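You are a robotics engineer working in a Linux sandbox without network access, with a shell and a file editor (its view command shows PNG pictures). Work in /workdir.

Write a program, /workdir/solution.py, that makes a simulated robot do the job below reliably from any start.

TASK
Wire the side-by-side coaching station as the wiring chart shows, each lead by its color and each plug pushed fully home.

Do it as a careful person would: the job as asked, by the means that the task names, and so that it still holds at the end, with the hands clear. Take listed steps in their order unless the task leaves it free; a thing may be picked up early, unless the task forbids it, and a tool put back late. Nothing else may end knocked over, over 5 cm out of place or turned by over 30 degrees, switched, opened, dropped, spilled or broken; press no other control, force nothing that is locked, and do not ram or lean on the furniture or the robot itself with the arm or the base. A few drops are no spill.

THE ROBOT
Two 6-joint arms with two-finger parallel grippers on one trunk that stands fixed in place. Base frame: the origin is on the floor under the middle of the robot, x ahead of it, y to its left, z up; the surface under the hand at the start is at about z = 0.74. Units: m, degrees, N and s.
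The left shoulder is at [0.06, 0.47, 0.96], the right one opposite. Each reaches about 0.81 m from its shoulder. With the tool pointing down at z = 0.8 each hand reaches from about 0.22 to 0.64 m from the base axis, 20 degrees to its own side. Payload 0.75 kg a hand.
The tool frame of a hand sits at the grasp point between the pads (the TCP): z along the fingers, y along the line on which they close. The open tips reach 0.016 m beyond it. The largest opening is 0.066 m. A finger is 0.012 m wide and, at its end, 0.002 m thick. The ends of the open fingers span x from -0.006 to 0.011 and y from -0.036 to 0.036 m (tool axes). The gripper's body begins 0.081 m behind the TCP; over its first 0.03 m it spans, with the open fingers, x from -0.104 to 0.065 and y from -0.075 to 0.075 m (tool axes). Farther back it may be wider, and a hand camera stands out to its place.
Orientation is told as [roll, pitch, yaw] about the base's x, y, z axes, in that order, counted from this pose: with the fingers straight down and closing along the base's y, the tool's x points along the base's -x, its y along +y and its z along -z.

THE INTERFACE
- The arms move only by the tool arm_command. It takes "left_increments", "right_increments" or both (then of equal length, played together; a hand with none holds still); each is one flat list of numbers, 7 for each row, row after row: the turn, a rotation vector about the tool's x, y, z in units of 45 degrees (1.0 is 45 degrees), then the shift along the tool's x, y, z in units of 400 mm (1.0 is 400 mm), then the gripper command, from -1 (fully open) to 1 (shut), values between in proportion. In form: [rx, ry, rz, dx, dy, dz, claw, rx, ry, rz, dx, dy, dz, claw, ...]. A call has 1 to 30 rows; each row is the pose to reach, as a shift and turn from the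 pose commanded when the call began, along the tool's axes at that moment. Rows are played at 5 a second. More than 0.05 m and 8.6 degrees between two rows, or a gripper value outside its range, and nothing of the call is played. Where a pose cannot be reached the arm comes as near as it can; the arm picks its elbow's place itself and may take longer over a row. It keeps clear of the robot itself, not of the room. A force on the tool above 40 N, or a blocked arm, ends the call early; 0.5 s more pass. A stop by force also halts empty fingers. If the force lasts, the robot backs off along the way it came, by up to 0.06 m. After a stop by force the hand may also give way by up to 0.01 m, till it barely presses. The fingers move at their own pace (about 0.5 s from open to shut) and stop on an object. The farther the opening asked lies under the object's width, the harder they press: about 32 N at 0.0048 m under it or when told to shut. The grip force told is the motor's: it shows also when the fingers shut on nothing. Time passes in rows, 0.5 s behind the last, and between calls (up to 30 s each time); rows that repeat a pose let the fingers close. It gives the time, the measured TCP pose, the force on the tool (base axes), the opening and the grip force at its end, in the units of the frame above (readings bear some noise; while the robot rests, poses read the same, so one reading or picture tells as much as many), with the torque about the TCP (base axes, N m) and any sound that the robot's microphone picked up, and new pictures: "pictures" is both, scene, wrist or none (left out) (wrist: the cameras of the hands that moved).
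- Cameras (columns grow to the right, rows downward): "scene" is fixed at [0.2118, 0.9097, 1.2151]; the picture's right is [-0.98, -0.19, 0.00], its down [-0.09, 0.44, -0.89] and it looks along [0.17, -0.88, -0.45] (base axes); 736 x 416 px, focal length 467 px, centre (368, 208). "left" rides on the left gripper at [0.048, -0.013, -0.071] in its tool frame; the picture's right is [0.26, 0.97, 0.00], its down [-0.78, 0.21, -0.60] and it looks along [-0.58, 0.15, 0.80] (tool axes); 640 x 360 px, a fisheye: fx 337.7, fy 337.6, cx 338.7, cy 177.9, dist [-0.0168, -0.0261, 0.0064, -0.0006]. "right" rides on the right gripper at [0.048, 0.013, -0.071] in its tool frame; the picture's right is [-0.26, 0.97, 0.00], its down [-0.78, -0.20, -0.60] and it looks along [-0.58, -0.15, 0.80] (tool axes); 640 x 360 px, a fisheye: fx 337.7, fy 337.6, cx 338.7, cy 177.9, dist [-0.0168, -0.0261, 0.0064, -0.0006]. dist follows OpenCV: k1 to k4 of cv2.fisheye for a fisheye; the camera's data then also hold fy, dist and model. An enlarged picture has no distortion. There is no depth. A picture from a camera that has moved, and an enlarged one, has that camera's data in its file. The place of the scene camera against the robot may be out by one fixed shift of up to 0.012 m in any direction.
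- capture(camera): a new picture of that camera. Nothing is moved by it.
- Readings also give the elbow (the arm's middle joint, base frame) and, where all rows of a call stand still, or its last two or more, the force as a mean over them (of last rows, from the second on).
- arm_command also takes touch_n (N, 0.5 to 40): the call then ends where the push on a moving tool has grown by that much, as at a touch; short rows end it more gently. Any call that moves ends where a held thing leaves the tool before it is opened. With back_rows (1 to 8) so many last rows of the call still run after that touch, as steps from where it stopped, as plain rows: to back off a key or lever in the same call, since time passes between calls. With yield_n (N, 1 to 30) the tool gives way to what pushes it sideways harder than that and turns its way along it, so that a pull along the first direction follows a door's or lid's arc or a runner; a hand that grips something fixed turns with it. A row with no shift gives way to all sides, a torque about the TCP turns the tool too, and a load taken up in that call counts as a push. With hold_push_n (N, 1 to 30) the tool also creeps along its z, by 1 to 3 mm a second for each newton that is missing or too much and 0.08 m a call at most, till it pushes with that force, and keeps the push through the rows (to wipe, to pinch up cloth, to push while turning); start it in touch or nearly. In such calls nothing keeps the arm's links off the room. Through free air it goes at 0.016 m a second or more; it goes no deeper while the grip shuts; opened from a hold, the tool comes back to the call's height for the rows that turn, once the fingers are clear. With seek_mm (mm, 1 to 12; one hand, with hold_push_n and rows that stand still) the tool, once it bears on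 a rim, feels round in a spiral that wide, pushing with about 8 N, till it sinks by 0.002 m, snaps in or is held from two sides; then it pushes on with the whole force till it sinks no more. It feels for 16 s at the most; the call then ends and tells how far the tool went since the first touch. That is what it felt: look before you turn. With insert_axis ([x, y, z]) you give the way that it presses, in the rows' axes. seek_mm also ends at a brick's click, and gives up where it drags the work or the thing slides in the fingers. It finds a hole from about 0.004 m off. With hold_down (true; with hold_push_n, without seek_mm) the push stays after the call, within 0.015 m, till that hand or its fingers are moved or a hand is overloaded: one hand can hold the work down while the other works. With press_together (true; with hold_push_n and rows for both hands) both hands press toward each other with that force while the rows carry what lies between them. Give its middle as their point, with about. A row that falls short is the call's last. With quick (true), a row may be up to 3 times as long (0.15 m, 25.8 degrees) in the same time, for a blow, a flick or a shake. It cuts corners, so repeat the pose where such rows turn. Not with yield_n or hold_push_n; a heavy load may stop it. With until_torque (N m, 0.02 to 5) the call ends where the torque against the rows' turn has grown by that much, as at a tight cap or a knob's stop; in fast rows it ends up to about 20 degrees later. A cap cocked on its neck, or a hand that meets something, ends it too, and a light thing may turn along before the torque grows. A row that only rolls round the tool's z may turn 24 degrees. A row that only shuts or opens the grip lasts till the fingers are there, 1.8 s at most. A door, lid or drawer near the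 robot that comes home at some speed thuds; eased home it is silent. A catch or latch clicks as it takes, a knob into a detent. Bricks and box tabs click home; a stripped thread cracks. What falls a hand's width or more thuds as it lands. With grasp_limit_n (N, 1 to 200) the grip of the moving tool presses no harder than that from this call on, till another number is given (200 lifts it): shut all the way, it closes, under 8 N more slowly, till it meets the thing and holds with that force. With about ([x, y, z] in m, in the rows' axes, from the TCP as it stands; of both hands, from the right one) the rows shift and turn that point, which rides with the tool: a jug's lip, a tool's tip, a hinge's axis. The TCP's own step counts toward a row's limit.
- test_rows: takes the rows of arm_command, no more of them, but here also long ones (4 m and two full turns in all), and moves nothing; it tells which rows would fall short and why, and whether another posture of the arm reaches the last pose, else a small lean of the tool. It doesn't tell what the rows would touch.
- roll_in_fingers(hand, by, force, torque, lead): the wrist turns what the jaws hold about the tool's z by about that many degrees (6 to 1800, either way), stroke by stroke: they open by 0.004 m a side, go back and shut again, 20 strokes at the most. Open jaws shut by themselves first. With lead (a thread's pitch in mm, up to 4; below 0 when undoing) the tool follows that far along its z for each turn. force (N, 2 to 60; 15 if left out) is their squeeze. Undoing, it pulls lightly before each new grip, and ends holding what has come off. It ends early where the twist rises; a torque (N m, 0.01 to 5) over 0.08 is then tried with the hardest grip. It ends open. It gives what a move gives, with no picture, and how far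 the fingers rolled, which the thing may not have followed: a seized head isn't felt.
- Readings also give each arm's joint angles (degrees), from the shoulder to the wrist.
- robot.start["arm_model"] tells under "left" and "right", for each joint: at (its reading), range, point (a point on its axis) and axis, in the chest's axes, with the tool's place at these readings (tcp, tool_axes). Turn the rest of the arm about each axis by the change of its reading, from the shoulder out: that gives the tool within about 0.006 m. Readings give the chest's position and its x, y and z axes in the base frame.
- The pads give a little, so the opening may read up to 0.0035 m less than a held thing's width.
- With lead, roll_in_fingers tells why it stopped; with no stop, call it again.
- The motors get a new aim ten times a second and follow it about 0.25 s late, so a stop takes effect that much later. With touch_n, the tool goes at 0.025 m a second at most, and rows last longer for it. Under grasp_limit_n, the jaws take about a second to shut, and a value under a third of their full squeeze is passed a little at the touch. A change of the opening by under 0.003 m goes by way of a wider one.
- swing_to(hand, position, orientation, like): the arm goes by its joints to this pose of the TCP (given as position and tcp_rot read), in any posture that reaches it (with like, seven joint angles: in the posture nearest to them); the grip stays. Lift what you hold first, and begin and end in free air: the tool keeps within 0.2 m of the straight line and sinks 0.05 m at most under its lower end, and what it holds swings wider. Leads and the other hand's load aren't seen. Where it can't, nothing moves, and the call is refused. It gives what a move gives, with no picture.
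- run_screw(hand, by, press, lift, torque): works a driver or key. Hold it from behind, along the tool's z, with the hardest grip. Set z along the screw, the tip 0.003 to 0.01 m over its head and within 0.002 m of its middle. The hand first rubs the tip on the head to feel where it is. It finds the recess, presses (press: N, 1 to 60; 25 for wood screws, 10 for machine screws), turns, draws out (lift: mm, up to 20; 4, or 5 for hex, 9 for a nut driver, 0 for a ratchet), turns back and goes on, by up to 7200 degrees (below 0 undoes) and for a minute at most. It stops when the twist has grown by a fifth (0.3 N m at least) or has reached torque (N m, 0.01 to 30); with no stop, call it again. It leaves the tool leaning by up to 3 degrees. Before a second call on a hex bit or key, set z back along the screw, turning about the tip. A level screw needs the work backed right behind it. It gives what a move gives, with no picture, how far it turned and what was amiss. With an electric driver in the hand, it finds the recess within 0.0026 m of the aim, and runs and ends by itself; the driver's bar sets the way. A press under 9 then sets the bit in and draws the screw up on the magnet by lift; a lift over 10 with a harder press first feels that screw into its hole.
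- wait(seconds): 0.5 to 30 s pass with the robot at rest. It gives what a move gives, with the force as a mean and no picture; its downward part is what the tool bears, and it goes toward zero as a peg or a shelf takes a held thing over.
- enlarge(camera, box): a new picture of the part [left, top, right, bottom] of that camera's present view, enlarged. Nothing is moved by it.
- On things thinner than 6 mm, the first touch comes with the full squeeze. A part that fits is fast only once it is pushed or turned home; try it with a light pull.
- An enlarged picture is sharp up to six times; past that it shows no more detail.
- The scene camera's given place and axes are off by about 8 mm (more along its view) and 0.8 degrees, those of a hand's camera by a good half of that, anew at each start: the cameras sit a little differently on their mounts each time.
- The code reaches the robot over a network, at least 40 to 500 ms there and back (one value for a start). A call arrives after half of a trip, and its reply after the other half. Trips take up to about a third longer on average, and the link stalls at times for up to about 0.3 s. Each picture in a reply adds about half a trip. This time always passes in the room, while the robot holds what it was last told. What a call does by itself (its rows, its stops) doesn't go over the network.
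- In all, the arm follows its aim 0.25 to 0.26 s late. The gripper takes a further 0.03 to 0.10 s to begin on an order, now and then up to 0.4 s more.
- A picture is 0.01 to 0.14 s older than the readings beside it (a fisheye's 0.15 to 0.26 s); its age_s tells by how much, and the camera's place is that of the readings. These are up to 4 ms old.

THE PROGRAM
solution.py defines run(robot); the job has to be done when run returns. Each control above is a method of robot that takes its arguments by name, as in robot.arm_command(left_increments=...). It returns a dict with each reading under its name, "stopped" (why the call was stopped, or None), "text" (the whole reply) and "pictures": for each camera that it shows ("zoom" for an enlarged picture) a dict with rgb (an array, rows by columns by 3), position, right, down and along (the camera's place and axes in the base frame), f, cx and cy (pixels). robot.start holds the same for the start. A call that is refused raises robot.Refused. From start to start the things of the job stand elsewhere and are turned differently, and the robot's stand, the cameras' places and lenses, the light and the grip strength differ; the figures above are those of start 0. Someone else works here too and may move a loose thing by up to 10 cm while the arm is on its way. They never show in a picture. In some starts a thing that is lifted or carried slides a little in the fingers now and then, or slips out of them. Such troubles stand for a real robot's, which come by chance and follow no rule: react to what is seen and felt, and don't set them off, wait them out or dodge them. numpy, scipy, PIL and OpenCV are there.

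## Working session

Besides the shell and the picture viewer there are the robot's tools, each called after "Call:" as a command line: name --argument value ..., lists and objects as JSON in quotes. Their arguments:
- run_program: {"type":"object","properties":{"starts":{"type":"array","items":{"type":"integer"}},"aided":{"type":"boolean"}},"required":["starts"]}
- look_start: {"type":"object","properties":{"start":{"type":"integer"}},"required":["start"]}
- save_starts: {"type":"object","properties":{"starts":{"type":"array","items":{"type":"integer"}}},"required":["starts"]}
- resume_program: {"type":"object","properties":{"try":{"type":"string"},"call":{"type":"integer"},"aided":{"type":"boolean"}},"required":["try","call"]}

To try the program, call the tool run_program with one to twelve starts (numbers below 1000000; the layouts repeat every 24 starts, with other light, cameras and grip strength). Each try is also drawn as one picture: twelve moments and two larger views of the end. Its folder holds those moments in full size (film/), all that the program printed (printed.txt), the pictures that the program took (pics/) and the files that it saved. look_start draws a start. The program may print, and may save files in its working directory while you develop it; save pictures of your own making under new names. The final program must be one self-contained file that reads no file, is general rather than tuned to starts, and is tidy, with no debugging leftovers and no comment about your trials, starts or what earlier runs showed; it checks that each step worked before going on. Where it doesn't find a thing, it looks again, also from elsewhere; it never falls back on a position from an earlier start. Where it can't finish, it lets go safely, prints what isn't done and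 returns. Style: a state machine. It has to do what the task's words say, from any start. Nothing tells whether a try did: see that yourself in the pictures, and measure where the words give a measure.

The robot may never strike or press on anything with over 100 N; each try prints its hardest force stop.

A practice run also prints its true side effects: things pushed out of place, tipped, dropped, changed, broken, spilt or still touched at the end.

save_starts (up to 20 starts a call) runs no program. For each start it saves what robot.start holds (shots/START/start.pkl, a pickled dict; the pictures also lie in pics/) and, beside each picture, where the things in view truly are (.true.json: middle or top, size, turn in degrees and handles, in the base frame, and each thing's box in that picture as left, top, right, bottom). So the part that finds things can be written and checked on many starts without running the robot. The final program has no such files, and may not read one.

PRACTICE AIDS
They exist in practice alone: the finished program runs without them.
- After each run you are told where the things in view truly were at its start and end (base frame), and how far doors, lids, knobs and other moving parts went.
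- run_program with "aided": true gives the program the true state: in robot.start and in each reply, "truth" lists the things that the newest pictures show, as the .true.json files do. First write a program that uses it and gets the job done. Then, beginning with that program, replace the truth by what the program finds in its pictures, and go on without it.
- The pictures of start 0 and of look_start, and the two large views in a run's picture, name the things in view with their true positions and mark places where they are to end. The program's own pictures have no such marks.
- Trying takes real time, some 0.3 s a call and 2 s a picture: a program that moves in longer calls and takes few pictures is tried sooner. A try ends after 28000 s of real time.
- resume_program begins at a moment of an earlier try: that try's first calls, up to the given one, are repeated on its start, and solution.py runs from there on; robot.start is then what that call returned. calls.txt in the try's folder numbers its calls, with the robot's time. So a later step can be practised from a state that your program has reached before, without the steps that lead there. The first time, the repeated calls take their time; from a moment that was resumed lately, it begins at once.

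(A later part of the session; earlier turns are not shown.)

```bash
cd /workdir/dev; ./build.sh; python lint.py | grep -v "top$" | head -20; python -c "import final"; cd ..; cat src/30_station.py src/35_chart.py src/50_kin.py
```

```text
unused []
2047 lines; over 120: 50 max 146
# ---------------------------------------------------------------- finding the station

def socket_pattern(socket, step):
    """A socket seen from the front: dark hole, grey bevel, pale rim, thin dark line, face."""
    half = np.array([socket.width, socket.height]) / 2
    y, z = np.meshgrid(*(np.arange(-n, n + 1) * step for n in np.ceil((half + 4.5) / step)))
    if socket.width == socket.height:
        out = np.hypot(y, z) - half[0]
    else:
        out = np.maximum(abs(y) - half[0], abs(z) - half[1])
    shades = np.interp(out, (-0.2, 0.2, 0.6, 1.0, 2.7, 3.05, 3.4), (0.1, 0.65, 0.65, 1, 1, socket.face / 2, socket.face))
    return cv2.GaussianBlur(shades.astype(np.float32), (0, 0), 1.0)


def peak_of(scores):
    """The highest score and its place, in cells (column, row) from the middle."""
    inner = scores[1:-1, 1:-1]
    row, column = np.add(np.unravel_index(inner.argmax(), inner.shape), 1)
    trios = np.array([scores[row, column - 1:column + 2], scores[row - 1:row + 2, column]])
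    fine = 0.5 * (trios[:, 2] - trios[:, 0]) / np.maximum(2 * trios[:, 1] - trios[:, 0] - trios[:, 2], 1e-6)
    return scores[row, column], (column, row) + np.clip(fine, -1, 1) - (np.array(scores.shape[::-1]) - 1) / 2


def correlation(patch, seen, pattern):
    """The normalised correlation of the pattern with the seen part of the patch, at each shift."""
    def total(image, weights):
        return cv2.matchTemplate(image * seen, weights, cv2.TM_CCORR)

    count = total(1, pattern ** 0) + 1e-3
    patch_mean, pattern_mean = total(patch, pattern ** 0) / count, total(1, pattern) / count
    patch_spread = total(patch ** 2, pattern ** 0) / count - patch_mean ** 2
    pattern_spread = total(1, pattern ** 2) / count - pattern_mean ** 2
    shared = total(patch, pattern) / count - patch_mean * pattern_mean
    return shared / np.sqrt(abs(patch_spread * pattern_spread) + 1e-7) * ramp(count / pattern.size, 0.3, 0.5)


def find_socket(view, socket, reach):
    """Where on the front face the view shows this socket, or None if it is not seen empty."""
    step = 0.2
    pattern = socket_pattern(socket, step)
    cells = np.array(pattern.shape[::-1]) // 2 + int(reach / step) + 2
    y, z = np.meshgrid(*(np.arange(-n, n + 1) * step for n in cells))
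    uv = view.project(socket.centre + y[..., None] * Y + z[..., None] * Z)
    seen = np.float32(sample(view.hidden, uv, 255) == 0)
    score, (dy, dz) = peak_of(correlation(sample(view.image, uv).min(axis=2), seen, pattern))
    return socket.centre + step * (dy * Y + dz * Z) if score > 0.8 else None


def socket_clues(view, reach):
    clues = [np.zeros((0, 8))]
    for socket in SOCKETS:
        place = find_socket(view, socket, reach) if view.shows(socket.centre + grid((0,), (-3, 3), (-3, 3))).any() else None
        if place is not None:
            planes = view.planes(view.project([place, place]), np.eye(2))
            clues.append(np.c_[[socket.centre] * 2, planes, (40, 40)])
    return np.vstack(clues)


def locate_view(view, focus, sigma):
    """Corrects the view's pose, which is off by a step of about `sigma` at `focus`, against the devices.

    Returns the covariance of that step, or None if the devices were not found.
    """
    guess, frame, doubt = view.pose, Pose(p=focus), sigma[3:].max() + 150 * sigma[:3].max()
    if doubt > 3:
        found = Match(view, [part.at(frame.inv) for part in DEVICES], frame, (3, 9), 12).search(sigma, 3000)[0]
        view.pose = frame @ found.inv @ guess
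    for reach in (5, 3.5, 2, 1.2, 0.8) if doubt > 1.5 else (2, 1.2, 0.8):
        edges, sockets = view.edge_clues(DEVICES, 3, reach), socket_clues(view, 1.5 * reach)
        prior = view.pose @ guess.inv @ frame
        found, covariance = solve_pose(np.vstack([edges, sockets]), frame, prior, 2 * sigma, reach / 5)
        view.pose = frame @ found.inv @ view.pose
    matched = np.sum((edges[:, 7] > 0.3) & (abs(misfit(edges)) < 0.5))
    note("      located", matched, len(edges), np.sum(abs(misfit(sockets)) < 0.5), len(sockets))  #DEV
    if matched + 3 * np.sum(abs(misfit(sockets)) < 0.5) > max(0.35 * len(edges), 14):
        return covariance
    view.pose = guess
    return None


def find_station(picture):
    """The station's rough pose in the base frame, from a picture of the scene camera."""
    view = View(picture, camera_pose(picture))
    pose = Match(view, DEVICES, Pose(p=(520, 0, TABLE_HEIGHT)), (6, 20), 20).search(spread((0.3, 0.3, 7), (60, 60, 3)), 6000)[0]
    pose = Match(view, DEVICES, pose, (4, 10), 12).search(spread((0.5, 0.5, 2), (12, 20, 5)), 2000)[0]
    return Pose(turn(pose.heading * Z), np.r_[pose.p[:2], TABLE_HEIGHT])


# ---------------------------------------------------------------- reading the chart

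# The chart's frame: y to the left and z up its face. It draws the devices as blocks, with a wire under each used socket.
CHART_BLOCKS = [Part(colour, grid((0,), sides, (-60, 61))) for colour, sides in (
    ("green", (169, 210)), ("yellow", (119, 159)), ("black", (21, 111)), ("black", (-71, 13)), ("red", (-131, -79)))]
CHART_WIRES = np.array([(0, y, -68) for y in (189, 140, 96, 76, 55, 35, -11, -47, -94, -116, -153, -173, -194)], float)
INKS = {"green": (0.3, 0.65, 0.4), "yellow": (1, 0.85, 0.25), "red": (0.85, 0.3, 0.25), "blue": (0.25, 0.45, 0.85),
        "black": (0.2, 0.2, 0.2), "white": (0.95, 0.95, 0.95)}
BEHIND_DEVICES = Pose(turn(30 * DEG * Y), (262, 0, 177))


def find_chart(view, guess, sigma):
    """The chart's pose, or None if the view does not show it."""
    pose = Match(view, CHART_BLOCKS, guess, (4, 9), 14).search(sigma, 6000)[0]
    pose = Match(view, CHART_BLOCKS, pose, (2, 4), 7).search(spread(3, (15, 5, 6)), 2000)[0]
    pose, _, found = fit_pose([view], CHART_BLOCKS, pose, pose, spread(4, 20), (4, 3, 2, 1.5), 4)
    note("chart", pose.p, rotvec(pose.R) / DEG, found)  #DEV
    return pose if found > 0.5 else None


def wire_colour(view, chart, place):
    """The colour of the wire drawn at this place, or None where the paper is blank."""
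    def across(offsets):
        points = place + grid((0,), offsets, range(-2, 3))
        return sample(view.image, view.project(chart(points))).reshape(-1, 5, 3).mean(axis=1)

    offsets, paper = np.arange(-7, 7.5, 0.5), np.percentile(across(range(-14, 15)), 85, axis=0)
    inked = offsets[(across(offsets) / paper).min(axis=1) < 0.85]
    if len(inked) < 2:
        return None
    ink = across((inked[0] + inked[-1]) / 2 + np.array([-0.5, 0, 0.5])).mean(axis=0) / paper
    note("   wire", ink, inked[0], inked[-1])  #DEV
    return min(INKS, key=lambda colour: np.linalg.norm(ink - INKS[colour]))


def read_wiring(view, chart):
    """The colour for each wired socket, or None unless every wire has two ends at sockets that its plugs fit."""
    colours = [wire_colour(view, chart, place) for place in CHART_WIRES]
    wiring = {socket: colour for socket, colour in zip(SOCKETS, colours) if colour}
    sound = all(colours.count(colour) == 2 and SHAPES[colour].fits(socket) for socket, colour in wiring.items())
    return wiring if sound and set(wiring.values()) == set(SHAPES) and view.shows(chart(CHART_WIRES)).all() else None


# ---------------------------------------------------------------- the arms

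TOOL_DOWN = np.diag([-1.0, 1.0, -1.0])
LINK_WEIGHTS = (0.0, 7.8, 2.9, 3.9, 2.5, 6.9)


def tool_axes(heading, lean, roll=0.0):
    """The hand from above, its camera behind, the fingertips leaning ahead along `heading`."""
    return turn(heading * Z) @ turn(roll * X) @ turn(-lean * Y) @ TOOL_DOWN


def camera_pose(picture):
    axes = np.array([picture["right"], picture["down"], picture["along"]]).T
    return Pose(turn(rotvec(axes)), 1000 * np.array(picture["position"]))


class Linkage:
    """The six moving joints of an arm, in the base frame."""

    def __init__(self, model, chest):
        self.used = np.flatnonzero(np.linalg.norm(model["axis"], axis=1) > 0.5)
        self.axes = unit(np.array(model["axis"])[self.used]) @ chest.R.T
        self.points = chest(1000 * np.array(model["point"])[self.used])
        self.rest = np.radians(model["at"])[self.used]
        self.limits = np.radians(model["range"])[self.used]
        self.tool = chest @ Pose(turn(rotvec(np.array(model["tool_axes"]).T)), 1000 * np.array(model["tcp"]))

    def forward(self, q):
        """The tool's pose, the joints' points, and the tool's turn and shift per turn of each joint."""
        link, axes, points = Pose(), [], []
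        for axis, point, R in zip(self.axes, self.points, turn(self.axes * (q - self.rest)[:, None])):
            axes.append(link.R @ axis)
            points.append(link(point))
            link = link @ Pose(R, point - R @ point)
        tool, points = link @ self.tool, np.array(points)
        return tool, points, np.c_[axes, np.cross(axes, tool.p - points)].T

    def inverse(self, pose, q):
        """The joint angles near q that give the pose, and by how many mm they miss it."""
        lever = np.array([200, 200, 200, 1, 1, 1])
        for _ in range(25):
            tool, _, jacobian = self.forward(q)
            miss = lever * np.r_[rotvec(pose.R @ tool.R.T), pose.p - tool.p]
            if np.linalg.norm(miss) < 0.005:
                break
            slopes = lever[:, None] * jacobian
            step = np.linalg.solve(slopes.T @ slopes + 25 * np.eye(6), slopes.T @ miss)
            q = q + step / max(1, abs(step).max() / 0.5)
        return q, np.linalg.norm(miss)

    def weight_torques(self, q):
        """The torque (N m) that the arm's own weight puts on each joint."""
        tool, points, jacobian = self.forward(q)
        middles = np.array([points[0], (points[1] + 2 * points[2]) / 3, (2 * points[2] + points[4]) / 3,
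                            (points[2] + 3 * points[4]) / 4, tool((0, 0, -140)), tool((-20, 0, -95))])
        weights = np.triu(np.broadcast_to(LINK_WEIGHTS, (6, 6)))
        levers = (weights @ middles - weights.sum(axis=1)[:, None] * points) / 1000
        return np.sum(np.cross(levers, -Z) * jacobian[:3].T, axis=1)


def twists(axes, points, focus):
    """The turn, and the shift at `focus`, per turn about each of these axes."""
    return np.c_[axes, np.cross(axes, focus - points)].T


class Calibration:
    """Where the tool truly is in the station's frame, learnt from views of the devices.

    The unknowns come in sixes: a step of the base, the joints' zeros, their sag per N m, a step of the tool.
    """
    DOUBTS = np.r_[spread((0.08, 0.08, 2), (15, 15, 3)), np.radians([0.01, 0.7, 0.7, 2, 2.3, 3]),
                   np.radians([0.01, 0.04, 0.15, 0.3, 0.5, 1]), spread(0.35, 0.7)]
    USUAL_SAG = np.radians([0, 0, 0.13, 0.8, 0.5, 0])
    SCATTER = spread(0.12, 0.5)

    def __init__(self, linkage, base, mount):
        self.linkage, self.first_base, self.mount = linkage, base, mount
        self.values, self.covariance, self.sightings = np.zeros(24), np.diag(self.DOUBTS ** 2), []

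    @property
    def base(self):
        return Pose().moved(self.values[:6]) @ self.first_base

    def bend(self, q):
        return self.values[6:12] + (self.USUAL_SAG + self.values[12:18]) * self.linkage.weight_torques(q)

    def tool(self, q):
        return self.base @ self.linkage.forward(q + self.bend(q))[0].moved(self.values[18:])

    def joints(self, tool, near):
        """The joint readings, near these, at which the tool has this pose, and by how many mm they miss."""
        q, miss = self.linkage.inverse(self.base.inv @ tool @ Pose().moved(self.values[18:]).inv, near)
        return q - self.bend(q - self.bend(q)), miss

    def slopes(self, q, focus):
        """The tool's turn, and shift at `focus`, per change of each unknown."""
        tool, points, jacobian = self.linkage.forward(q + self.values[6:12])
        tool, joints = self.base @ tool, twists(jacobian[:3].T @ self.base.R.T, self.base(points), focus)
        return np.hstack([twists(np.eye(3), 0, focus), np.eye(6)[:, 3:], joints, joints * self.linkage.weight_torques(q),
                          twists(tool.R.T, tool.p, focus), np.eye(6)[:, 3:] @ tool.R])

    def doubt(self, q, focus):
        slopes = self.slopes(q, focus)
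        return np.sqrt(np.diag(slopes @ self.covariance @ slopes.T) + self.SCATTER ** 2)

    def learn(self, q, camera, focus, covariance):
        trust = np.linalg.inv(4 * covariance + np.diag(self.SCATTER ** 2))
        self.sightings.append((q, camera, Pose(p=focus), trust))
        self.solve()

    def solve(self):
        for tolerance in (1e6, 1e3, 30, 30) if len(self.sightings) < 8 else (30,):
            normal, pull = np.diag(self.DOUBTS ** -2), -self.values / self.DOUBTS ** 2
            for q, camera, frame, trust in self.sightings:
                miss, slopes = frame.step_to(camera @ (self.tool(q) @ self.mount).inv @ frame), self.slopes(q, frame.p)
                weighted = slopes.T @ trust / (1 + miss @ trust @ miss / tolerance)
                normal, pull = normal + weighted @ slopes, pull + weighted @ miss
            self.covariance = np.linalg.inv(normal)
            self.values = self.values + self.covariance @ pull
```

Call:
run_program --starts '[72,74,75,77,78,79,81,82,84,86,87,91]'

```text
start 72: the program ran to its end; ended at 641 s after 343 calls; force stops 0; side effects: none; picture: runs/022_start72/film.png
truly, at the start (base frame, m): green lead middle [0.347, 0.335, 0.745]; green plug middle [0.285, 0.452, 0.746], turned 20.0 degrees; green plug middle [0.33, 0.469, 0.746], turned 20.0 degrees; black lead middle [0.317, -0.029, 0.743]; black plug middle [0.319, 0.103, 0.746], turned -6.0 degrees; black plug middle [0.367, 0.098, 0.746], turned -6.0 degrees; white lead middle [0.388, -0.444, 0.742]; white plug middle [0.37, -0.313, 0.745], turned -3.0 degrees; white plug middle [0.418, -0.315, 0.745], turned -3.0 degrees; yellow lead middle [0.276, 0.208, 0.743]; yellow plug middle [0.273, 0.343, 0.746], turned -9.0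 degrees; yellow plug middle [0.32, 0.335, 0.746], turned -9.0 degrees; red lead middle [0.353, -0.101, 0.749]; red plug middle [0.35, -0.021, 0.746], turned 2.0 degrees; red plug middle [0.398, -0.019, 0.746], turned 2.0 degrees; blue lead middle [0.338, -0.366, 0.746]
truly, at the end (base frame, m): green lead middle [0.349, 0.247, 0.752]; green plug middle [0.469, 0.355, 0.768], turned -90.0 degrees; green plug middle [0.469, 0.175, 0.768], turned -90.0 degrees; black lead middle [0.373, -0.037, 0.754]; black plug middle [0.468, 0.055, 0.768], turned -91.0 degrees; black plug middle [0.468, -0.035, 0.768], turned -90.0 degrees; white lead middle [0.338, -0.283, 0.752]; white plug middle [0.466, -0.241, 0.768], turned -90.0 degrees; white plug middle [0.466, -0.315, 0.768], turned -90.0 degrees; yellow lead middle [0.34, 0.204, 0.753]; yellow plug middle [0.469, 0.26, 0.768], turned -90.0 degrees; yellow plug middle [0.469, 0.135, 0.768], turned -90.0 degrees; red lead middle [0.394, -0.041, 0.757]; red plug middle [0.469, 0.095, 0.768], turned -89.0 degrees; red plug middle [0.469, -0.199, 0.768], turned -91.0 degrees; blue lead middle [0.353, -0.231, 0.757]
All plugs are home.

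start 74: the program ran to its end; ended at 637 s after 361 calls; force stops 0; side effects: none; picture: runs/022_start74/film.png
truly, at the start (base frame, m): green lead middle [0.261, 0.278, 0.742]; green plug middle [0.29, 0.41, 0.746], turned -23.0 degrees; green plug middle [0.334, 0.391, 0.746], turned -23.0 degrees; black lead middle [0.358, -0.03, 0.743]; black plug middle [0.311, 0.096, 0.746], turned 10.0 degrees; black plug middle [0.358, 0.104, 0.746], turned 10.0 degrees; white lead middle [0.262, -0.327, 0.742]; white plug middle [0.274, -0.195, 0.745], turned -15.0 degrees; white plug middle [0.32, -0.207, 0.745], turned -15.0 degrees; yellow lead middle [0.269, 0.132, 0.743]; yellow plug middle [0.273, 0.266, 0.746], turned -11.0 degrees; yellow plug middle [0.322, 0.257, 0.746], turned -13.0 degrees; red lead middle [0.489, -0.123, 0.743]; red plug middle [0.44, -0.006, 0.746], turned 24.0 degrees; red plug middle [0.483, 0.014, 0.746], turned 24.0 degrees; blue lead middle [0.402, -0.232, 0.743]
truly, at the end (base frame, m): green lead middle [0.429, 0.233, 0.757]; green plug middle [0.519, 0.355, 0.768], turned -89.0 degrees; green plug middle [0.519, 0.175, 0.768], turned -90.0 degrees; black lead middle [0.422, -0.044, 0.752]; black plug middle [0.519, 0.055, 0.768], turned -90.0 degrees; black plug middle [0.518, -0.035, 0.768], turned -90.0 degrees; white lead middle [0.411, -0.325, 0.752]; white plug middle [0.516, -0.241, 0.768], turned -90.0 degrees; white plug middle [0.516, -0.315, 0.768], turned -90.0 degrees; yellow lead middle [0.426, 0.164, 0.757]; yellow plug middle [0.519, 0.26, 0.768], turned -89.0 degrees; yellow plug middle [0.519, 0.135, 0.768], turned -90.0 degrees; red lead middle [0.451, -0.098, 0.757]; red plug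 middle [0.519, 0.094, 0.768], turned -88.0 degrees; red plug middle [0.519, -0.199, 0.768], turned -90.0 degrees; blue lead middle [0.423, -0.219, 0.754]
A last move was interrupted: row 1 steps farther than a row can; nothing moved
Not done, or not seen done: blue lead into console NET, red lead into recorder INPUT, white lead into recorder USB, white lead into hub USB, blue lead into hub VOICE

start 75: the program ran to its end; ended at 752 s after 358 calls; force stops 0; side effects: none; picture: runs/022_start75/film.png
truly, at the start (base frame, m): green lead middle [0.349, 0.452, 0.743]; green plug middle [0.39, 0.58, 0.746], turned -28.0 degrees; green plug middle [0.433, 0.558, 0.746], turned -28.0 degrees; black lead middle [0.349, 0.007, 0.744]; black plug middle [0.279, 0.126, 0.746], turned 19.0 degrees; black plug middle [0.327, 0.136, 0.746], turned 22.0 degrees; white lead middle [0.277, -0.254, 0.742]; white plug middle [0.31, -0.126, 0.745], turned -25.0 degrees; white plug middle [0.353, -0.146, 0.745], turned -25.0 degrees; yellow lead middle [0.505, 0.433, 0.743]; yellow plug middle [0.51, 0.535, 0.746], turned 26.0 degrees; yellow plug middle [0.553, 0.556, 0.746], turned 26.0 degrees; red lead middle [0.38, -0.038, 0.748]; red plug middle [0.397, 0.094, 0.746], turned -10.0 degrees; red plug middle [0.437, 0.085, 0.746], turned -17.0 degrees; blue lead middle [0.396, -0.217, 0.743]
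truly, at the end (base frame, m): green lead middle [0.393, 0.363, 0.752]; green plug middle [0.519, 0.455, 0.768], turned -90.0 degrees; green plug middle [0.519, 0.275, 0.768], turned -90.0 degrees; black lead middle [0.491, 0.048, 0.759]; black plug middle [0.519, 0.155, 0.768], turned -90.0 degrees; black plug middle [0.518, 0.065, 0.767], turned -90.0 degrees; white lead middle [0.387, -0.18, 0.754]; white plug middle [0.516, -0.141, 0.768], turned -90.0 degrees; white plug middle [0.516, -0.215, 0.768], turned -90.0 degrees; yellow lead middle [0.408, 0.335, 0.751]; yellow plug middle [0.519, 0.36, 0.768], turned -90.0 degrees; yellow plug middle [0.519, 0.235, 0.768], turned -90.0 degrees; red lead middle [0.473, 0.055, 0.786]; red plug middle [0.519, 0.194, 0.768], turned -89.0 degrees; red plug middle [0.519, -0.099, 0.768], turned -90.0 degrees; blue lead middle [0.47, -0.165, 0.763]
All plugs are home.

start 77: the program ran to its end; ended at 615 s after 335 calls; force stops 0; side effects: none; picture: runs/022_start77/film.png
truly, at the start (base frame, m): green lead middle [0.286, 0.235, 0.744]; green plug middle [0.245, 0.365, 0.746], turned 7.0 degrees; green plug middle [0.293, 0.368, 0.746], turned 8.0 degrees; black lead middle [0.288, 0.023, 0.743]; black plug middle [0.248, 0.151, 0.746], turned 8.0 degrees; black plug middle [0.295, 0.159, 0.747], turned 7.0 degrees; white lead middle [0.293, -0.276, 0.742]; white plug middle [0.234, -0.157, 0.745], turned 16.0 degrees; white plug middle [0.281, -0.144, 0.745], turned 16.0 degrees; yellow lead middle [0.321, 0.325, 0.743]; yellow plug middle [0.327, 0.46, 0.746], turned -12.0 degrees; yellow plug middle [0.373, 0.45, 0.746], turned -13.0 degrees; red lead middle [0.381, -0.055, 0.743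]; red plug middle [0.363, 0.062, 0.746], turned 23.0 degrees; red plug middle [0.407, 0.08, 0.746], turned 23.0 degrees; blue lead middle [0.383, -0.262, 0.743]
truly, at the end (base frame, m): green lead middle [0.343, 0.36, 0.754]; green plug middle [0.469, 0.455, 0.768], turned -90.0 degrees; green plug middle [0.469, 0.275, 0.768], turned -90.0 degrees; black lead middle [0.338, 0.105, 0.754]; black plug middle [0.468, 0.154, 0.769], turned -90.0 degrees; black plug middle [0.468, 0.065, 0.768], turned -90.0 degrees; white lead middle [0.339, -0.192, 0.752]; white plug middle [0.466, -0.141, 0.768], turned -90.0 degrees; white plug middle [0.466, -0.215, 0.768], turned -90.0 degrees; yellow lead middle [0.34, 0.304, 0.751]; yellow plug middle [0.469, 0.36, 0.768], turned -90.0 degrees; yellow plug middle [0.469, 0.235, 0.768], turned -90.0 degrees; red lead middle [0.368, 0.055, 0.755]; red plug middle [0.469, 0.195, 0.768], turned -90.0 degrees; red plug middle [0.469, -0.099, 0.768], turned -91.0 degrees; blue lead middle [0.353, -0.127, 0.752]
All plugs are home.

start 78: the program ran to its end; ended at 692 s after 347 calls; force stops 0; side effects: none; picture: runs/022_start78/film.png
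truly, at the start (base frame, m): green lead middle [0.442, 0.394, 0.743]; green plug middle [0.43, 0.501, 0.746], turned 32.0 degrees; green plug middle [0.471, 0.526, 0.746], turned 32.0 degrees; black lead middle [0.374, -0.109, 0.743]; black plug middle [0.37, -0.011, 0.746], turned 24.0 degrees; black plug middle [0.414, 0.009, 0.746], turned 24.0 degrees; white lead middle [0.352, -0.339, 0.742]; white plug middle [0.342, -0.207, 0.745], turned -6.0 degrees; white plug middle [0.389, -0.212, 0.745], turned -6.0 degrees; yellow lead middle [0.53, 0.249, 0.743]; yellow plug middle [0.458, 0.36, 0.746], turned 28.0 degrees; yellow plug middle [0.5, 0.383, 0.746], turned 28.0 degrees; red lead middle [0.524, -0.051, 0.743]; red plug middle [0.502, 0.082, 0.746], turned -1.0 degrees; red plug middle [0.55, 0.081, 0.746], turned -1.0 degrees; blue lead middle [0.511, -0.276, 0.743]
truly, at the end (base frame, m): green lead middle [0.449, 0.338, 0.754]; green plug middle [0.569, 0.405, 0.768], turned -90.0 degrees; green plug middle [0.569, 0.225, 0.768], turned -90.0 degrees; black lead middle [0.463, 0.085, 0.754]; black plug middle [0.569, 0.015, 0.768], turned -90.0 degrees; black plug middle [0.569, 0.105, 0.768], turned -90.0 degrees; white lead middle [0.439, -0.24, 0.752]; white plug middle [0.566, -0.191, 0.768], turned -90.0 degrees; white plug middle [0.566, -0.265, 0.768], turned -90.0 degrees; yellow lead middle [0.44, 0.253, 0.752]; yellow plug middle [0.569, 0.31, 0.768], turned -90.0 degrees; yellow plug middle [0.569, 0.185, 0.768], turned -90.0 degrees; red lead middle [0.487, -0.001, 0.755]; red plug middle [0.569, -0.149, 0.768], turned -90.0 degrees; red plug middle [0.569, 0.145, 0.768], turned -90.0 degrees; blue lead middle [0.452, -0.185, 0.752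]
All plugs are home.

start 79: the program ran to its end; ended at 654 s after 366 calls; force stops 0; side effects: none; picture: runs/022_start79/film.png
truly, at the start (base frame, m): green lead middle [0.347, 0.289, 0.743]; green plug middle [0.321, 0.418, 0.746], turned 3.0 degrees; green plug middle [0.366, 0.425, 0.746], turned -4.0 degrees; black lead middle [0.343, -0.049, 0.743]; black plug middle [0.307, 0.055, 0.746], turned 31.0 degrees; black plug middle [0.348, 0.08, 0.746], turned 31.0 degrees; white lead middle [0.286, -0.274, 0.742]; white plug middle [0.306, -0.143, 0.745], turned -19.0 degrees; white plug middle [0.352, -0.159, 0.745], turned -19.0 degrees; yellow lead middle [0.391, 0.283, 0.744]; yellow plug middle [0.42, 0.418, 0.746], turned -16.0 degrees; yellow plug middle [0.46, 0.395, 0.746], turned -22.0 degrees; red lead middle [0.495, 0.062, 0.743]; red plug middle [0.449, 0.184, 0.746], turned 19.0 degrees; red plug middle [0.495, 0.199, 0.746], turned 19.0 degrees; blue lead middle [0.424, -0.261, 0.743]
truly, at the end (base frame, m): green lead middle [0.393, 0.362, 0.752]; green plug middle [0.519, 0.455, 0.768], turned -90.0 degrees; green plug middle [0.519, 0.275, 0.768], turned -90.0 degrees; black lead middle [0.395, 0.106, 0.752]; black plug middle [0.518, 0.155, 0.767], turned -90.0 degrees; black plug middle [0.519, 0.065, 0.768], turned -90.0 degrees; white lead middle [0.389, -0.165, 0.753]; white plug middle [0.516, -0.141, 0.768], turned -90.0 degrees; white plug middle [0.517, -0.215, 0.768], turned -90.0 degrees; yellow lead middle [0.389, 0.293, 0.751]; yellow plug middle [0.519, 0.36, 0.768], turned -90.0 degrees; yellow plug middle [0.519, 0.235, 0.768], turned -90.0 degrees; red lead middle [0.427, 0.048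, 0.76]; red plug middle [0.519, -0.099, 0.768], turned -91.0 degrees; red plug middle [0.519, 0.195, 0.768], turned -90.0 degrees; blue lead middle [0.403, -0.135, 0.753]
All plugs are home.

start 81: the program ran to its end; ended at 612 s after 320 calls; force stops 1, the hardest at 40 N; side effects: none; picture: runs/022_start81/film.png
truly, at the start (base frame, m): green lead middle [0.361, 0.228, 0.745]; green plug middle [0.295, 0.334, 0.746], turned 14.0 degrees; green plug middle [0.339, 0.371, 0.746], turned 14.0 degrees; black lead middle [0.33, -0.128, 0.743]; black plug middle [0.31, 0.003, 0.746], turned 3.0 degrees; black plug middle [0.358, 0.005, 0.746], turned 3.0 degrees; white lead middle [0.364, -0.359, 0.742]; white plug middle [0.367, -0.227, 0.745], turned -12.0 degrees; white plug middle [0.414, -0.237, 0.745], turned -12.0 degrees; yellow lead middle [0.381, 0.268, 0.743]; yellow plug middle [0.39, 0.404, 0.746], turned -12.0 degrees; yellow plug middle [0.435, 0.391, 0.746], turned -9.0 degrees; red lead middle [0.415, 0.003, 0.743]; red plug middle [0.44, 0.136, 0.746], turned -21.0 degrees; red plug middle [0.485, 0.119, 0.746], turned -21.0 degrees; blue lead middle [0.483, -0.26, 0.743]
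truly, at the end (base frame, m): green lead middle [0.393, 0.313, 0.753]; green plug middle [0.519, 0.405, 0.767], turned -90.0 degrees; green plug middle [0.519, 0.225, 0.768], turned -90.0 degrees; black lead middle [0.389, 0.049, 0.753]; black plug middle [0.517, 0.106, 0.769], turned -94.0 degrees; black plug middle [0.518, 0.015, 0.768], turned -90.0 degrees; white lead middle [0.387, -0.227, 0.753]; white plug middle [0.516, -0.191, 0.769], turned -90.0 degrees; white plug middle [0.516, -0.265, 0.768], turned -90.0 degrees; yellow lead middle [0.389, 0.248, 0.752]; yellow plug middle [0.519, 0.31, 0.768], turned -90.0 degrees; yellow plug middle [0.519, 0.185, 0.768], turned -90.0 degrees; red lead middle [0.41, -0.003, 0.76]; red plug middle [0.519, 0.145, 0.768], turned 91.0 degrees; red plug middle [0.519, -0.149, 0.768], turned -91.0 degrees; blue lead middle [0.402, -0.18, 0.755]
All plugs are home.

start 82: the program ran to its end; ended at 1512 s after 707 calls; force stops 0; side effects: none; picture: runs/022_start82/film.png
truly, at the start (base frame, m): green lead middle [0.393, 0.238, 0.746]; green plug middle [0.321, 0.344, 0.746], turned -143.0 degrees; green plug middle [0.371, 0.371, 0.746], turned -170.0 degrees; black lead middle [0.363, -0.04, 0.745]; black plug middle [0.332, 0.09, 0.746], turned 4.0 degrees; black plug middle [0.38, 0.093, 0.746], turned 4.0 degrees; white lead middle [0.393, -0.276, 0.743]; white plug middle [0.336, -0.157, 0.745], turned 15.0 degrees; white plug middle [0.382, -0.144, 0.745], turned 15.0 degrees; yellow lead middle [0.444, 0.267, 0.743]; yellow plug middle [0.445, 0.402, 0.746], turned -12.0 degrees; yellow plug middle [0.49, 0.394, 0.746], turned -6.0 degrees; red lead middle [0.41, -0.09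, 0.743]; red plug middle [0.459, 0.036, 0.746], turned -32.0 degrees; red plug middle [0.5, 0.011, 0.746], turned -32.0 degrees; blue lead middle [0.515, -0.34, 0.743]
truly, at the end (base frame, m): green lead middle [0.458, 0.304, 0.758]; green plug middle [0.569, 0.405, 0.768], turned 90.0 degrees; green plug middle [0.569, 0.225, 0.768], turned 90.0 degrees; black lead middle [0.465, 0.017, 0.756]; black plug middle [0.569, 0.105, 0.768], turned -90.0 degrees; black plug middle [0.568, 0.015, 0.768], turned -90.0 degrees; white lead middle [0.31, -0.217, 0.668]; white plug middle [0.281, -0.214, 0.462], turned -7.0 degrees; white plug middle [0.476, -0.235, 0.748], turned -22.0 degrees; yellow lead middle [0.447, 0.28, 0.752]; yellow plug middle [0.569, 0.31, 0.768], turned -90.0 degrees; yellow plug middle [0.569, 0.185, 0.768], turned -90.0 degrees; red lead middle [0.461, -0.004, 0.753]; red plug middle [0.569, 0.145, 0.768], turned -90.0 degrees; red plug middle [0.569, -0.149, 0.768], turned -91.0 degrees; blue lead middle [0.46, -0.197, 0.755]
Not done, or not seen done: green lead into trainee amplifier LINE, yellow lead into coach amplifier LINE, green lead into splitter TRAINEE, yellow lead into splitter COACH, red lead into splitter RECORD, black lead into splitter PHONE, black lead into console AUDIO, blue lead into console NET, red lead into recorder INPUT, white lead into recorder USB, white lead into hub USB, blue lead into hub VOICE

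start 84: the program ran to its end; ended at 611 s after 314 calls; force stops 1, the hardest at 40 N; side effects: none; picture: runs/022_start84/film.png
truly, at the start (base frame, m): green lead middle [0.407, 0.171, 0.743]; green plug middle [0.376, 0.302, 0.746], turned 3.0 degrees; green plug middle [0.423, 0.305, 0.746], turned 3.0 degrees; black lead middle [0.262, -0.122, 0.742]; black plug middle [0.286, 0.011, 0.746], turned -21.0 degrees; black plug middle [0.331, -0.006, 0.746], turned -21.0 degrees; white lead middle [0.305, -0.397, 0.742]; white plug middle [0.312, -0.265, 0.745], turned -13.0 degrees; white plug middle [0.359, -0.276, 0.745], turned -13.0 degrees; yellow lead middle [0.407, 0.288, 0.743]; yellow plug middle [0.402, 0.426, 0.746], turned -34.0 degrees; yellow plug middle [0.442, 0.399, 0.746], turned -34.0 degrees; red lead middle [0.461, -0.113, 0.743]; red plug middle [0.392, 0.003, 0.746], turned 21.0 degrees; red plug middle [0.437, 0.02, 0.746], turned 21.0 degrees; blue lead middle [0.424, -0.378, 0.743]
truly, at the end (base frame, m): green lead middle [0.393, 0.262, 0.752]; green plug middle [0.519, 0.355, 0.768], turned -90.0 degrees; green plug middle [0.519, 0.175, 0.768], turned -90.0 degrees; black lead middle [0.388, 0.007, 0.754]; black plug middle [0.518, 0.055, 0.768], turned -90.0 degrees; black plug middle [0.518, -0.035, 0.767], turned -90.0 degrees; white lead middle [0.388, -0.288, 0.751]; white plug middle [0.516, -0.241, 0.768], turned -90.0 degrees; white plug middle [0.516, -0.315, 0.768], turned -90.0 degrees; yellow lead middle [0.4, 0.158, 0.752]; yellow plug middle [0.519, 0.26, 0.768], turned -90.0 degrees; red lead middle [0.458, -0.055, 0.764]; red plug middle [0.519, 0.095, 0.768], turned -91.0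 degrees; red plug middle [0.519, -0.199, 0.768], turned -90.0 degrees; blue lead middle [0.402, -0.232, 0.754]; blue plug middle [0.518, -0.105, 0.768], turned -90.0 degrees
All plugs are home.

start 86: the program ran to its end; ended at 672 s after 341 calls; force stops 0; side effects: none; picture: runs/022_start86/film.png
truly, at the start (base frame, m): green lead middle [0.31, 0.301, 0.743]; green plug middle [0.293, 0.435, 0.746], turned -3.0 degrees; green plug middle [0.341, 0.432, 0.746], turned -3.0 degrees; black lead middle [0.295, -0.124, 0.743]; black plug middle [0.277, 0.01, 0.746], turned -2.0 degrees; black plug middle [0.325, 0.007, 0.746], turned -2.0 degrees; white lead middle [0.302, -0.382, 0.742]; white plug middle [0.287, -0.25, 0.745], turned -4.0 degrees; white plug middle [0.335, -0.253, 0.745], turned -4.0 degrees; yellow lead middle [0.441, 0.164, 0.743]; yellow plug middle [0.418, 0.271, 0.746], turned 34.0 degrees; yellow plug middle [0.457, 0.298, 0.746], turned 34.0 degrees; red lead middle [0.433, -0.068, 0.743]; red plug middle [0.397, 0.045, 0.746], turned 28.0 degrees; red plug middle [0.439, 0.068, 0.746], turned 28.0 degrees; blue lead middle [0.445, -0.316, 0.743]
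truly, at the end (base frame, m): green lead middle [0.433, 0.239, 0.763]; green plug middle [0.519, 0.355, 0.768], turned -90.0 degrees; green plug middle [0.519, 0.175, 0.768], turned -90.0 degrees; black lead middle [0.388, 0.006, 0.753]; black plug middle [0.519, 0.054, 0.768], turned -90.0 degrees; black plug middle [0.518, -0.035, 0.768], turned -90.0 degrees; white lead middle [0.387, -0.283, 0.754]; white plug middle [0.516, -0.241, 0.768], turned -90.0 degrees; white plug middle [0.516, -0.315, 0.768], turned -90.0 degrees; yellow lead middle [0.396, 0.214, 0.754]; yellow plug middle [0.519, 0.26, 0.768], turned -90.0 degrees; yellow plug middle [0.519, 0.135, 0.768], turned -90.0 degrees; red lead middle [0.411, -0.05, 0.752]; red plug middle [0.519, 0.095, 0.768], turned -90.0 degrees; red plug middle [0.519, -0.199, 0.768], turned -90.0 degrees; blue lead middle [0.403, -0.23, 0.751]
All plugs are home.

start 87: the program ran to its end; ended at 611 s after 343 calls; force stops 0; side effects: none; picture: runs/022_start87/film.png
truly, at the start (base frame, m): green lead middle [0.319, 0.135, 0.743]; green plug middle [0.287, 0.246, 0.746], turned -1.0 degrees; green plug middle [0.334, 0.245, 0.746], turned -1.0 degrees; black lead middle [0.325, -0.087, 0.743]; black plug middle [0.277, 0.039, 0.746], turned 10.0 degrees; black plug middle [0.325, 0.048, 0.746], turned 10.0 degrees; white lead middle [0.269, -0.358, 0.754]; white plug middle [0.26, -0.227, 0.748], turned -18.0 degrees; white plug middle [0.325, -0.238, 0.748], turned -109.0 degrees; yellow lead middle [0.439, 0.129, 0.743]; yellow plug middle [0.409, 0.257, 0.746], turned 2.0 degrees; yellow plug middle [0.457, 0.259, 0.746], turned 2.0 degrees; red lead middle [0.416, -0.105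, 0.743]; red plug middle [0.423, 0.03, 0.746], turned -13.0 degrees; red plug middle [0.47, 0.019, 0.746], turned -13.0 degrees; blue lead middle [0.322, -0.362, 0.745]
truly, at the end (base frame, m): green lead middle [0.405, 0.256, 0.753]; green plug middle [0.518, 0.355, 0.768], turned -90.0 degrees; green plug middle [0.519, 0.175, 0.768], turned -90.0 degrees; black lead middle [0.388, 0.006, 0.753]; black plug middle [0.518, 0.055, 0.768], turned -90.0 degrees; black plug middle [0.519, -0.035, 0.768], turned -90.0 degrees; white lead middle [0.414, -0.329, 0.752]; white plug middle [0.516, -0.241, 0.768], turned -90.0 degrees; white plug middle [0.516, -0.315, 0.768], turned -90.0 degrees; yellow lead middle [0.407, 0.153, 0.752]; yellow plug middle [0.519, 0.26, 0.768], turned -90.0 degrees; yellow plug middle [0.519, 0.135, 0.768], turned -90.0 degrees; red lead middle [0.411, -0.055, 0.752]; red plug middle [0.519, 0.095, 0.768], turned -89.0 degrees; red plug middle [0.519, -0.199, 0.768], turned -90.0 degrees; blue lead middle [0.454, -0.263, 0.764]
Not done, or not seen done: blue lead into console NET, red lead into recorder INPUT, white lead into recorder USB, white lead into hub USB, blue lead into hub VOICE

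start 91: the program ran to its end; ended at 631 s after 336 calls; force stops 1, the hardest at 40 N; side effects: none; picture: runs/022_start91/film.png
truly, at the start (base frame, m): green lead middle [0.405, 0.288, 0.743]; green plug middle [0.352, 0.401, 0.746], turned 31.0 degrees; green plug middle [0.392, 0.426, 0.746], turned 31.0 degrees; black lead middle [0.324, -0.02, 0.743]; black plug middle [0.328, 0.114, 0.746], turned -12.0 degrees; black plug middle [0.375, 0.104, 0.746], turned -12.0 degrees; white lead middle [0.492, -0.375, 0.742]; white plug middle [0.472, -0.244, 0.745], turned -2.0 degrees; white plug middle [0.52, -0.245, 0.745], turned -2.0 degrees; yellow lead middle [0.449, 0.175, 0.743]; yellow plug middle [0.47, 0.312, 0.746], turned -32.0 degrees; yellow plug middle [0.511, 0.287, 0.746], turned -32.0 degrees; red lead middle [0.475, -0.084, 0.743]; red plug middle [0.482, 0.051, 0.746], turned -13.0 degrees; red plug middle [0.529, 0.04, 0.746], turned -13.0 degrees; blue lead middle [0.408, -0.272, 0.743]
truly, at the end (base frame, m): green lead middle [0.444, 0.324, 0.753]; green plug middle [0.569, 0.405, 0.768], turned -90.0 degrees; green plug middle [0.569, 0.225, 0.768], turned -90.0 degrees; black lead middle [0.451, 0.043, 0.754]; black plug middle [0.568, 0.104, 0.768], turned -90.0 degrees; black plug middle [0.568, 0.014, 0.768], turned -89.0 degrees; white lead middle [0.438, -0.225, 0.751]; white plug middle [0.566, -0.191, 0.768], turned -90.0 degrees; white plug middle [0.566, -0.265, 0.768], turned -90.0 degrees; yellow lead middle [0.442, 0.229, 0.751]; yellow plug middle [0.569, 0.31, 0.768], turned -90.0 degrees; yellow plug middle [0.569, 0.185, 0.768], turned -90.0 degrees; red lead middle [0.464, -0.004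, 0.751]; red plug middle [0.569, 0.145, 0.768], turned -89.0 degrees; red plug middle [0.569, -0.149, 0.768], turned -90.0 degrees; blue lead middle [0.452, -0.182, 0.755]
All plugs are home.
```

```bash
cd /workdir; for s in 72 74 75 77 78 79 81 82 84 86 87 91; do echo == $s; grep -E "haul|pop|!!|40 N|pull_out" runs/022_start$s/log.txt | cut -c1-200 | uniq -f1 -c | head -40; done
```

```text
== 72
      1  308.5 !! the plug is not held by its sides
      2  554.6 !! the plug is not fully home
== 74
      1  490.7 !! it is not where it was seen
     21  589.9 !! a step was cut short (out of reach)
== 75
      1  151.3 !! the plug is not fully home
      1  468.5 !! it is not where it was seen
      1  472.7 !! it does not lie as it seemed to
      1  481.5 !! a finger came down on something
      4  492.4 !! it does not lie as it seemed to
      1  657.7 !! the plug is not held by its sides
== 77
      1  429.8 !! it is not where it was seen
      1  525.1 !! no loose plug is in sight
      1  540.4 == haul black None 0.75
      1  543.2 hauled [-76.27 -50.86  89.9 ] Tow(end=array([-127.02,  -27.16,    2.  ]), length=90.0, least=-10)
== 78
== 79
      1  435.8 !! a finger came down on something
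      1  603.5 !! the plug is not fully home
== 81
      1  423.3   #219 r [-16.1 -24.   43.6] F [0.1 4.3 5.6] gap 13.9 {'hold_push_n': 24, 'seek_mm': 4, 'insert_axis': [-0.8334007811195739, -0.026606932352489295, 0.5520282684610219]} the right tool went sinc
      1  558.8 !! the plug is not fully home
== 82
      2  101.0 !! something else is between the fingers
      1  130.3 !! a plug cannot be gripped where it lies
      1  174.8 !! a finger came down on something
      1  515.5 !! it does not lie as it seemed to
      1  607.3 !! it is not where it was seen
     11  680.8 !! the plug is not held by its sides
      1 1507.5 !! it is not where it was seen
== 84
      1  209.0   #104 l [-118.5  370.6   19.8] F [-1.1 -0.2  4. ] gap 10.6  stopped in row 1 (left hand): the force on the tool passed its limit at 40 N (the readings are from after the stop); the commanded p
== 86
      1  243.1 !! it is not where it was seen
      1  392.7 !! the fingers shut on nothing
== 87
      1  155.5 !! it does not lie as it seemed to
     21  562.2 !! a step was cut short (out of reach)
== 91
      1  385.4 !! it is not where it was seen
      1  401.2 !! it does not lie as it seemed to
      1  563.3   #294 l [-19.4 -22.2  44.1] F [ 4.  -6.   3.4] gap 14.1 {'hold_push_n': 19, 'seek_mm': 1.5, 'insert_axis': [-0.8735516902083097, 0.05406818631680213, 0.4837190049632293]} the left tool went si
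      1  578.2 !! the plug is not fully home
```

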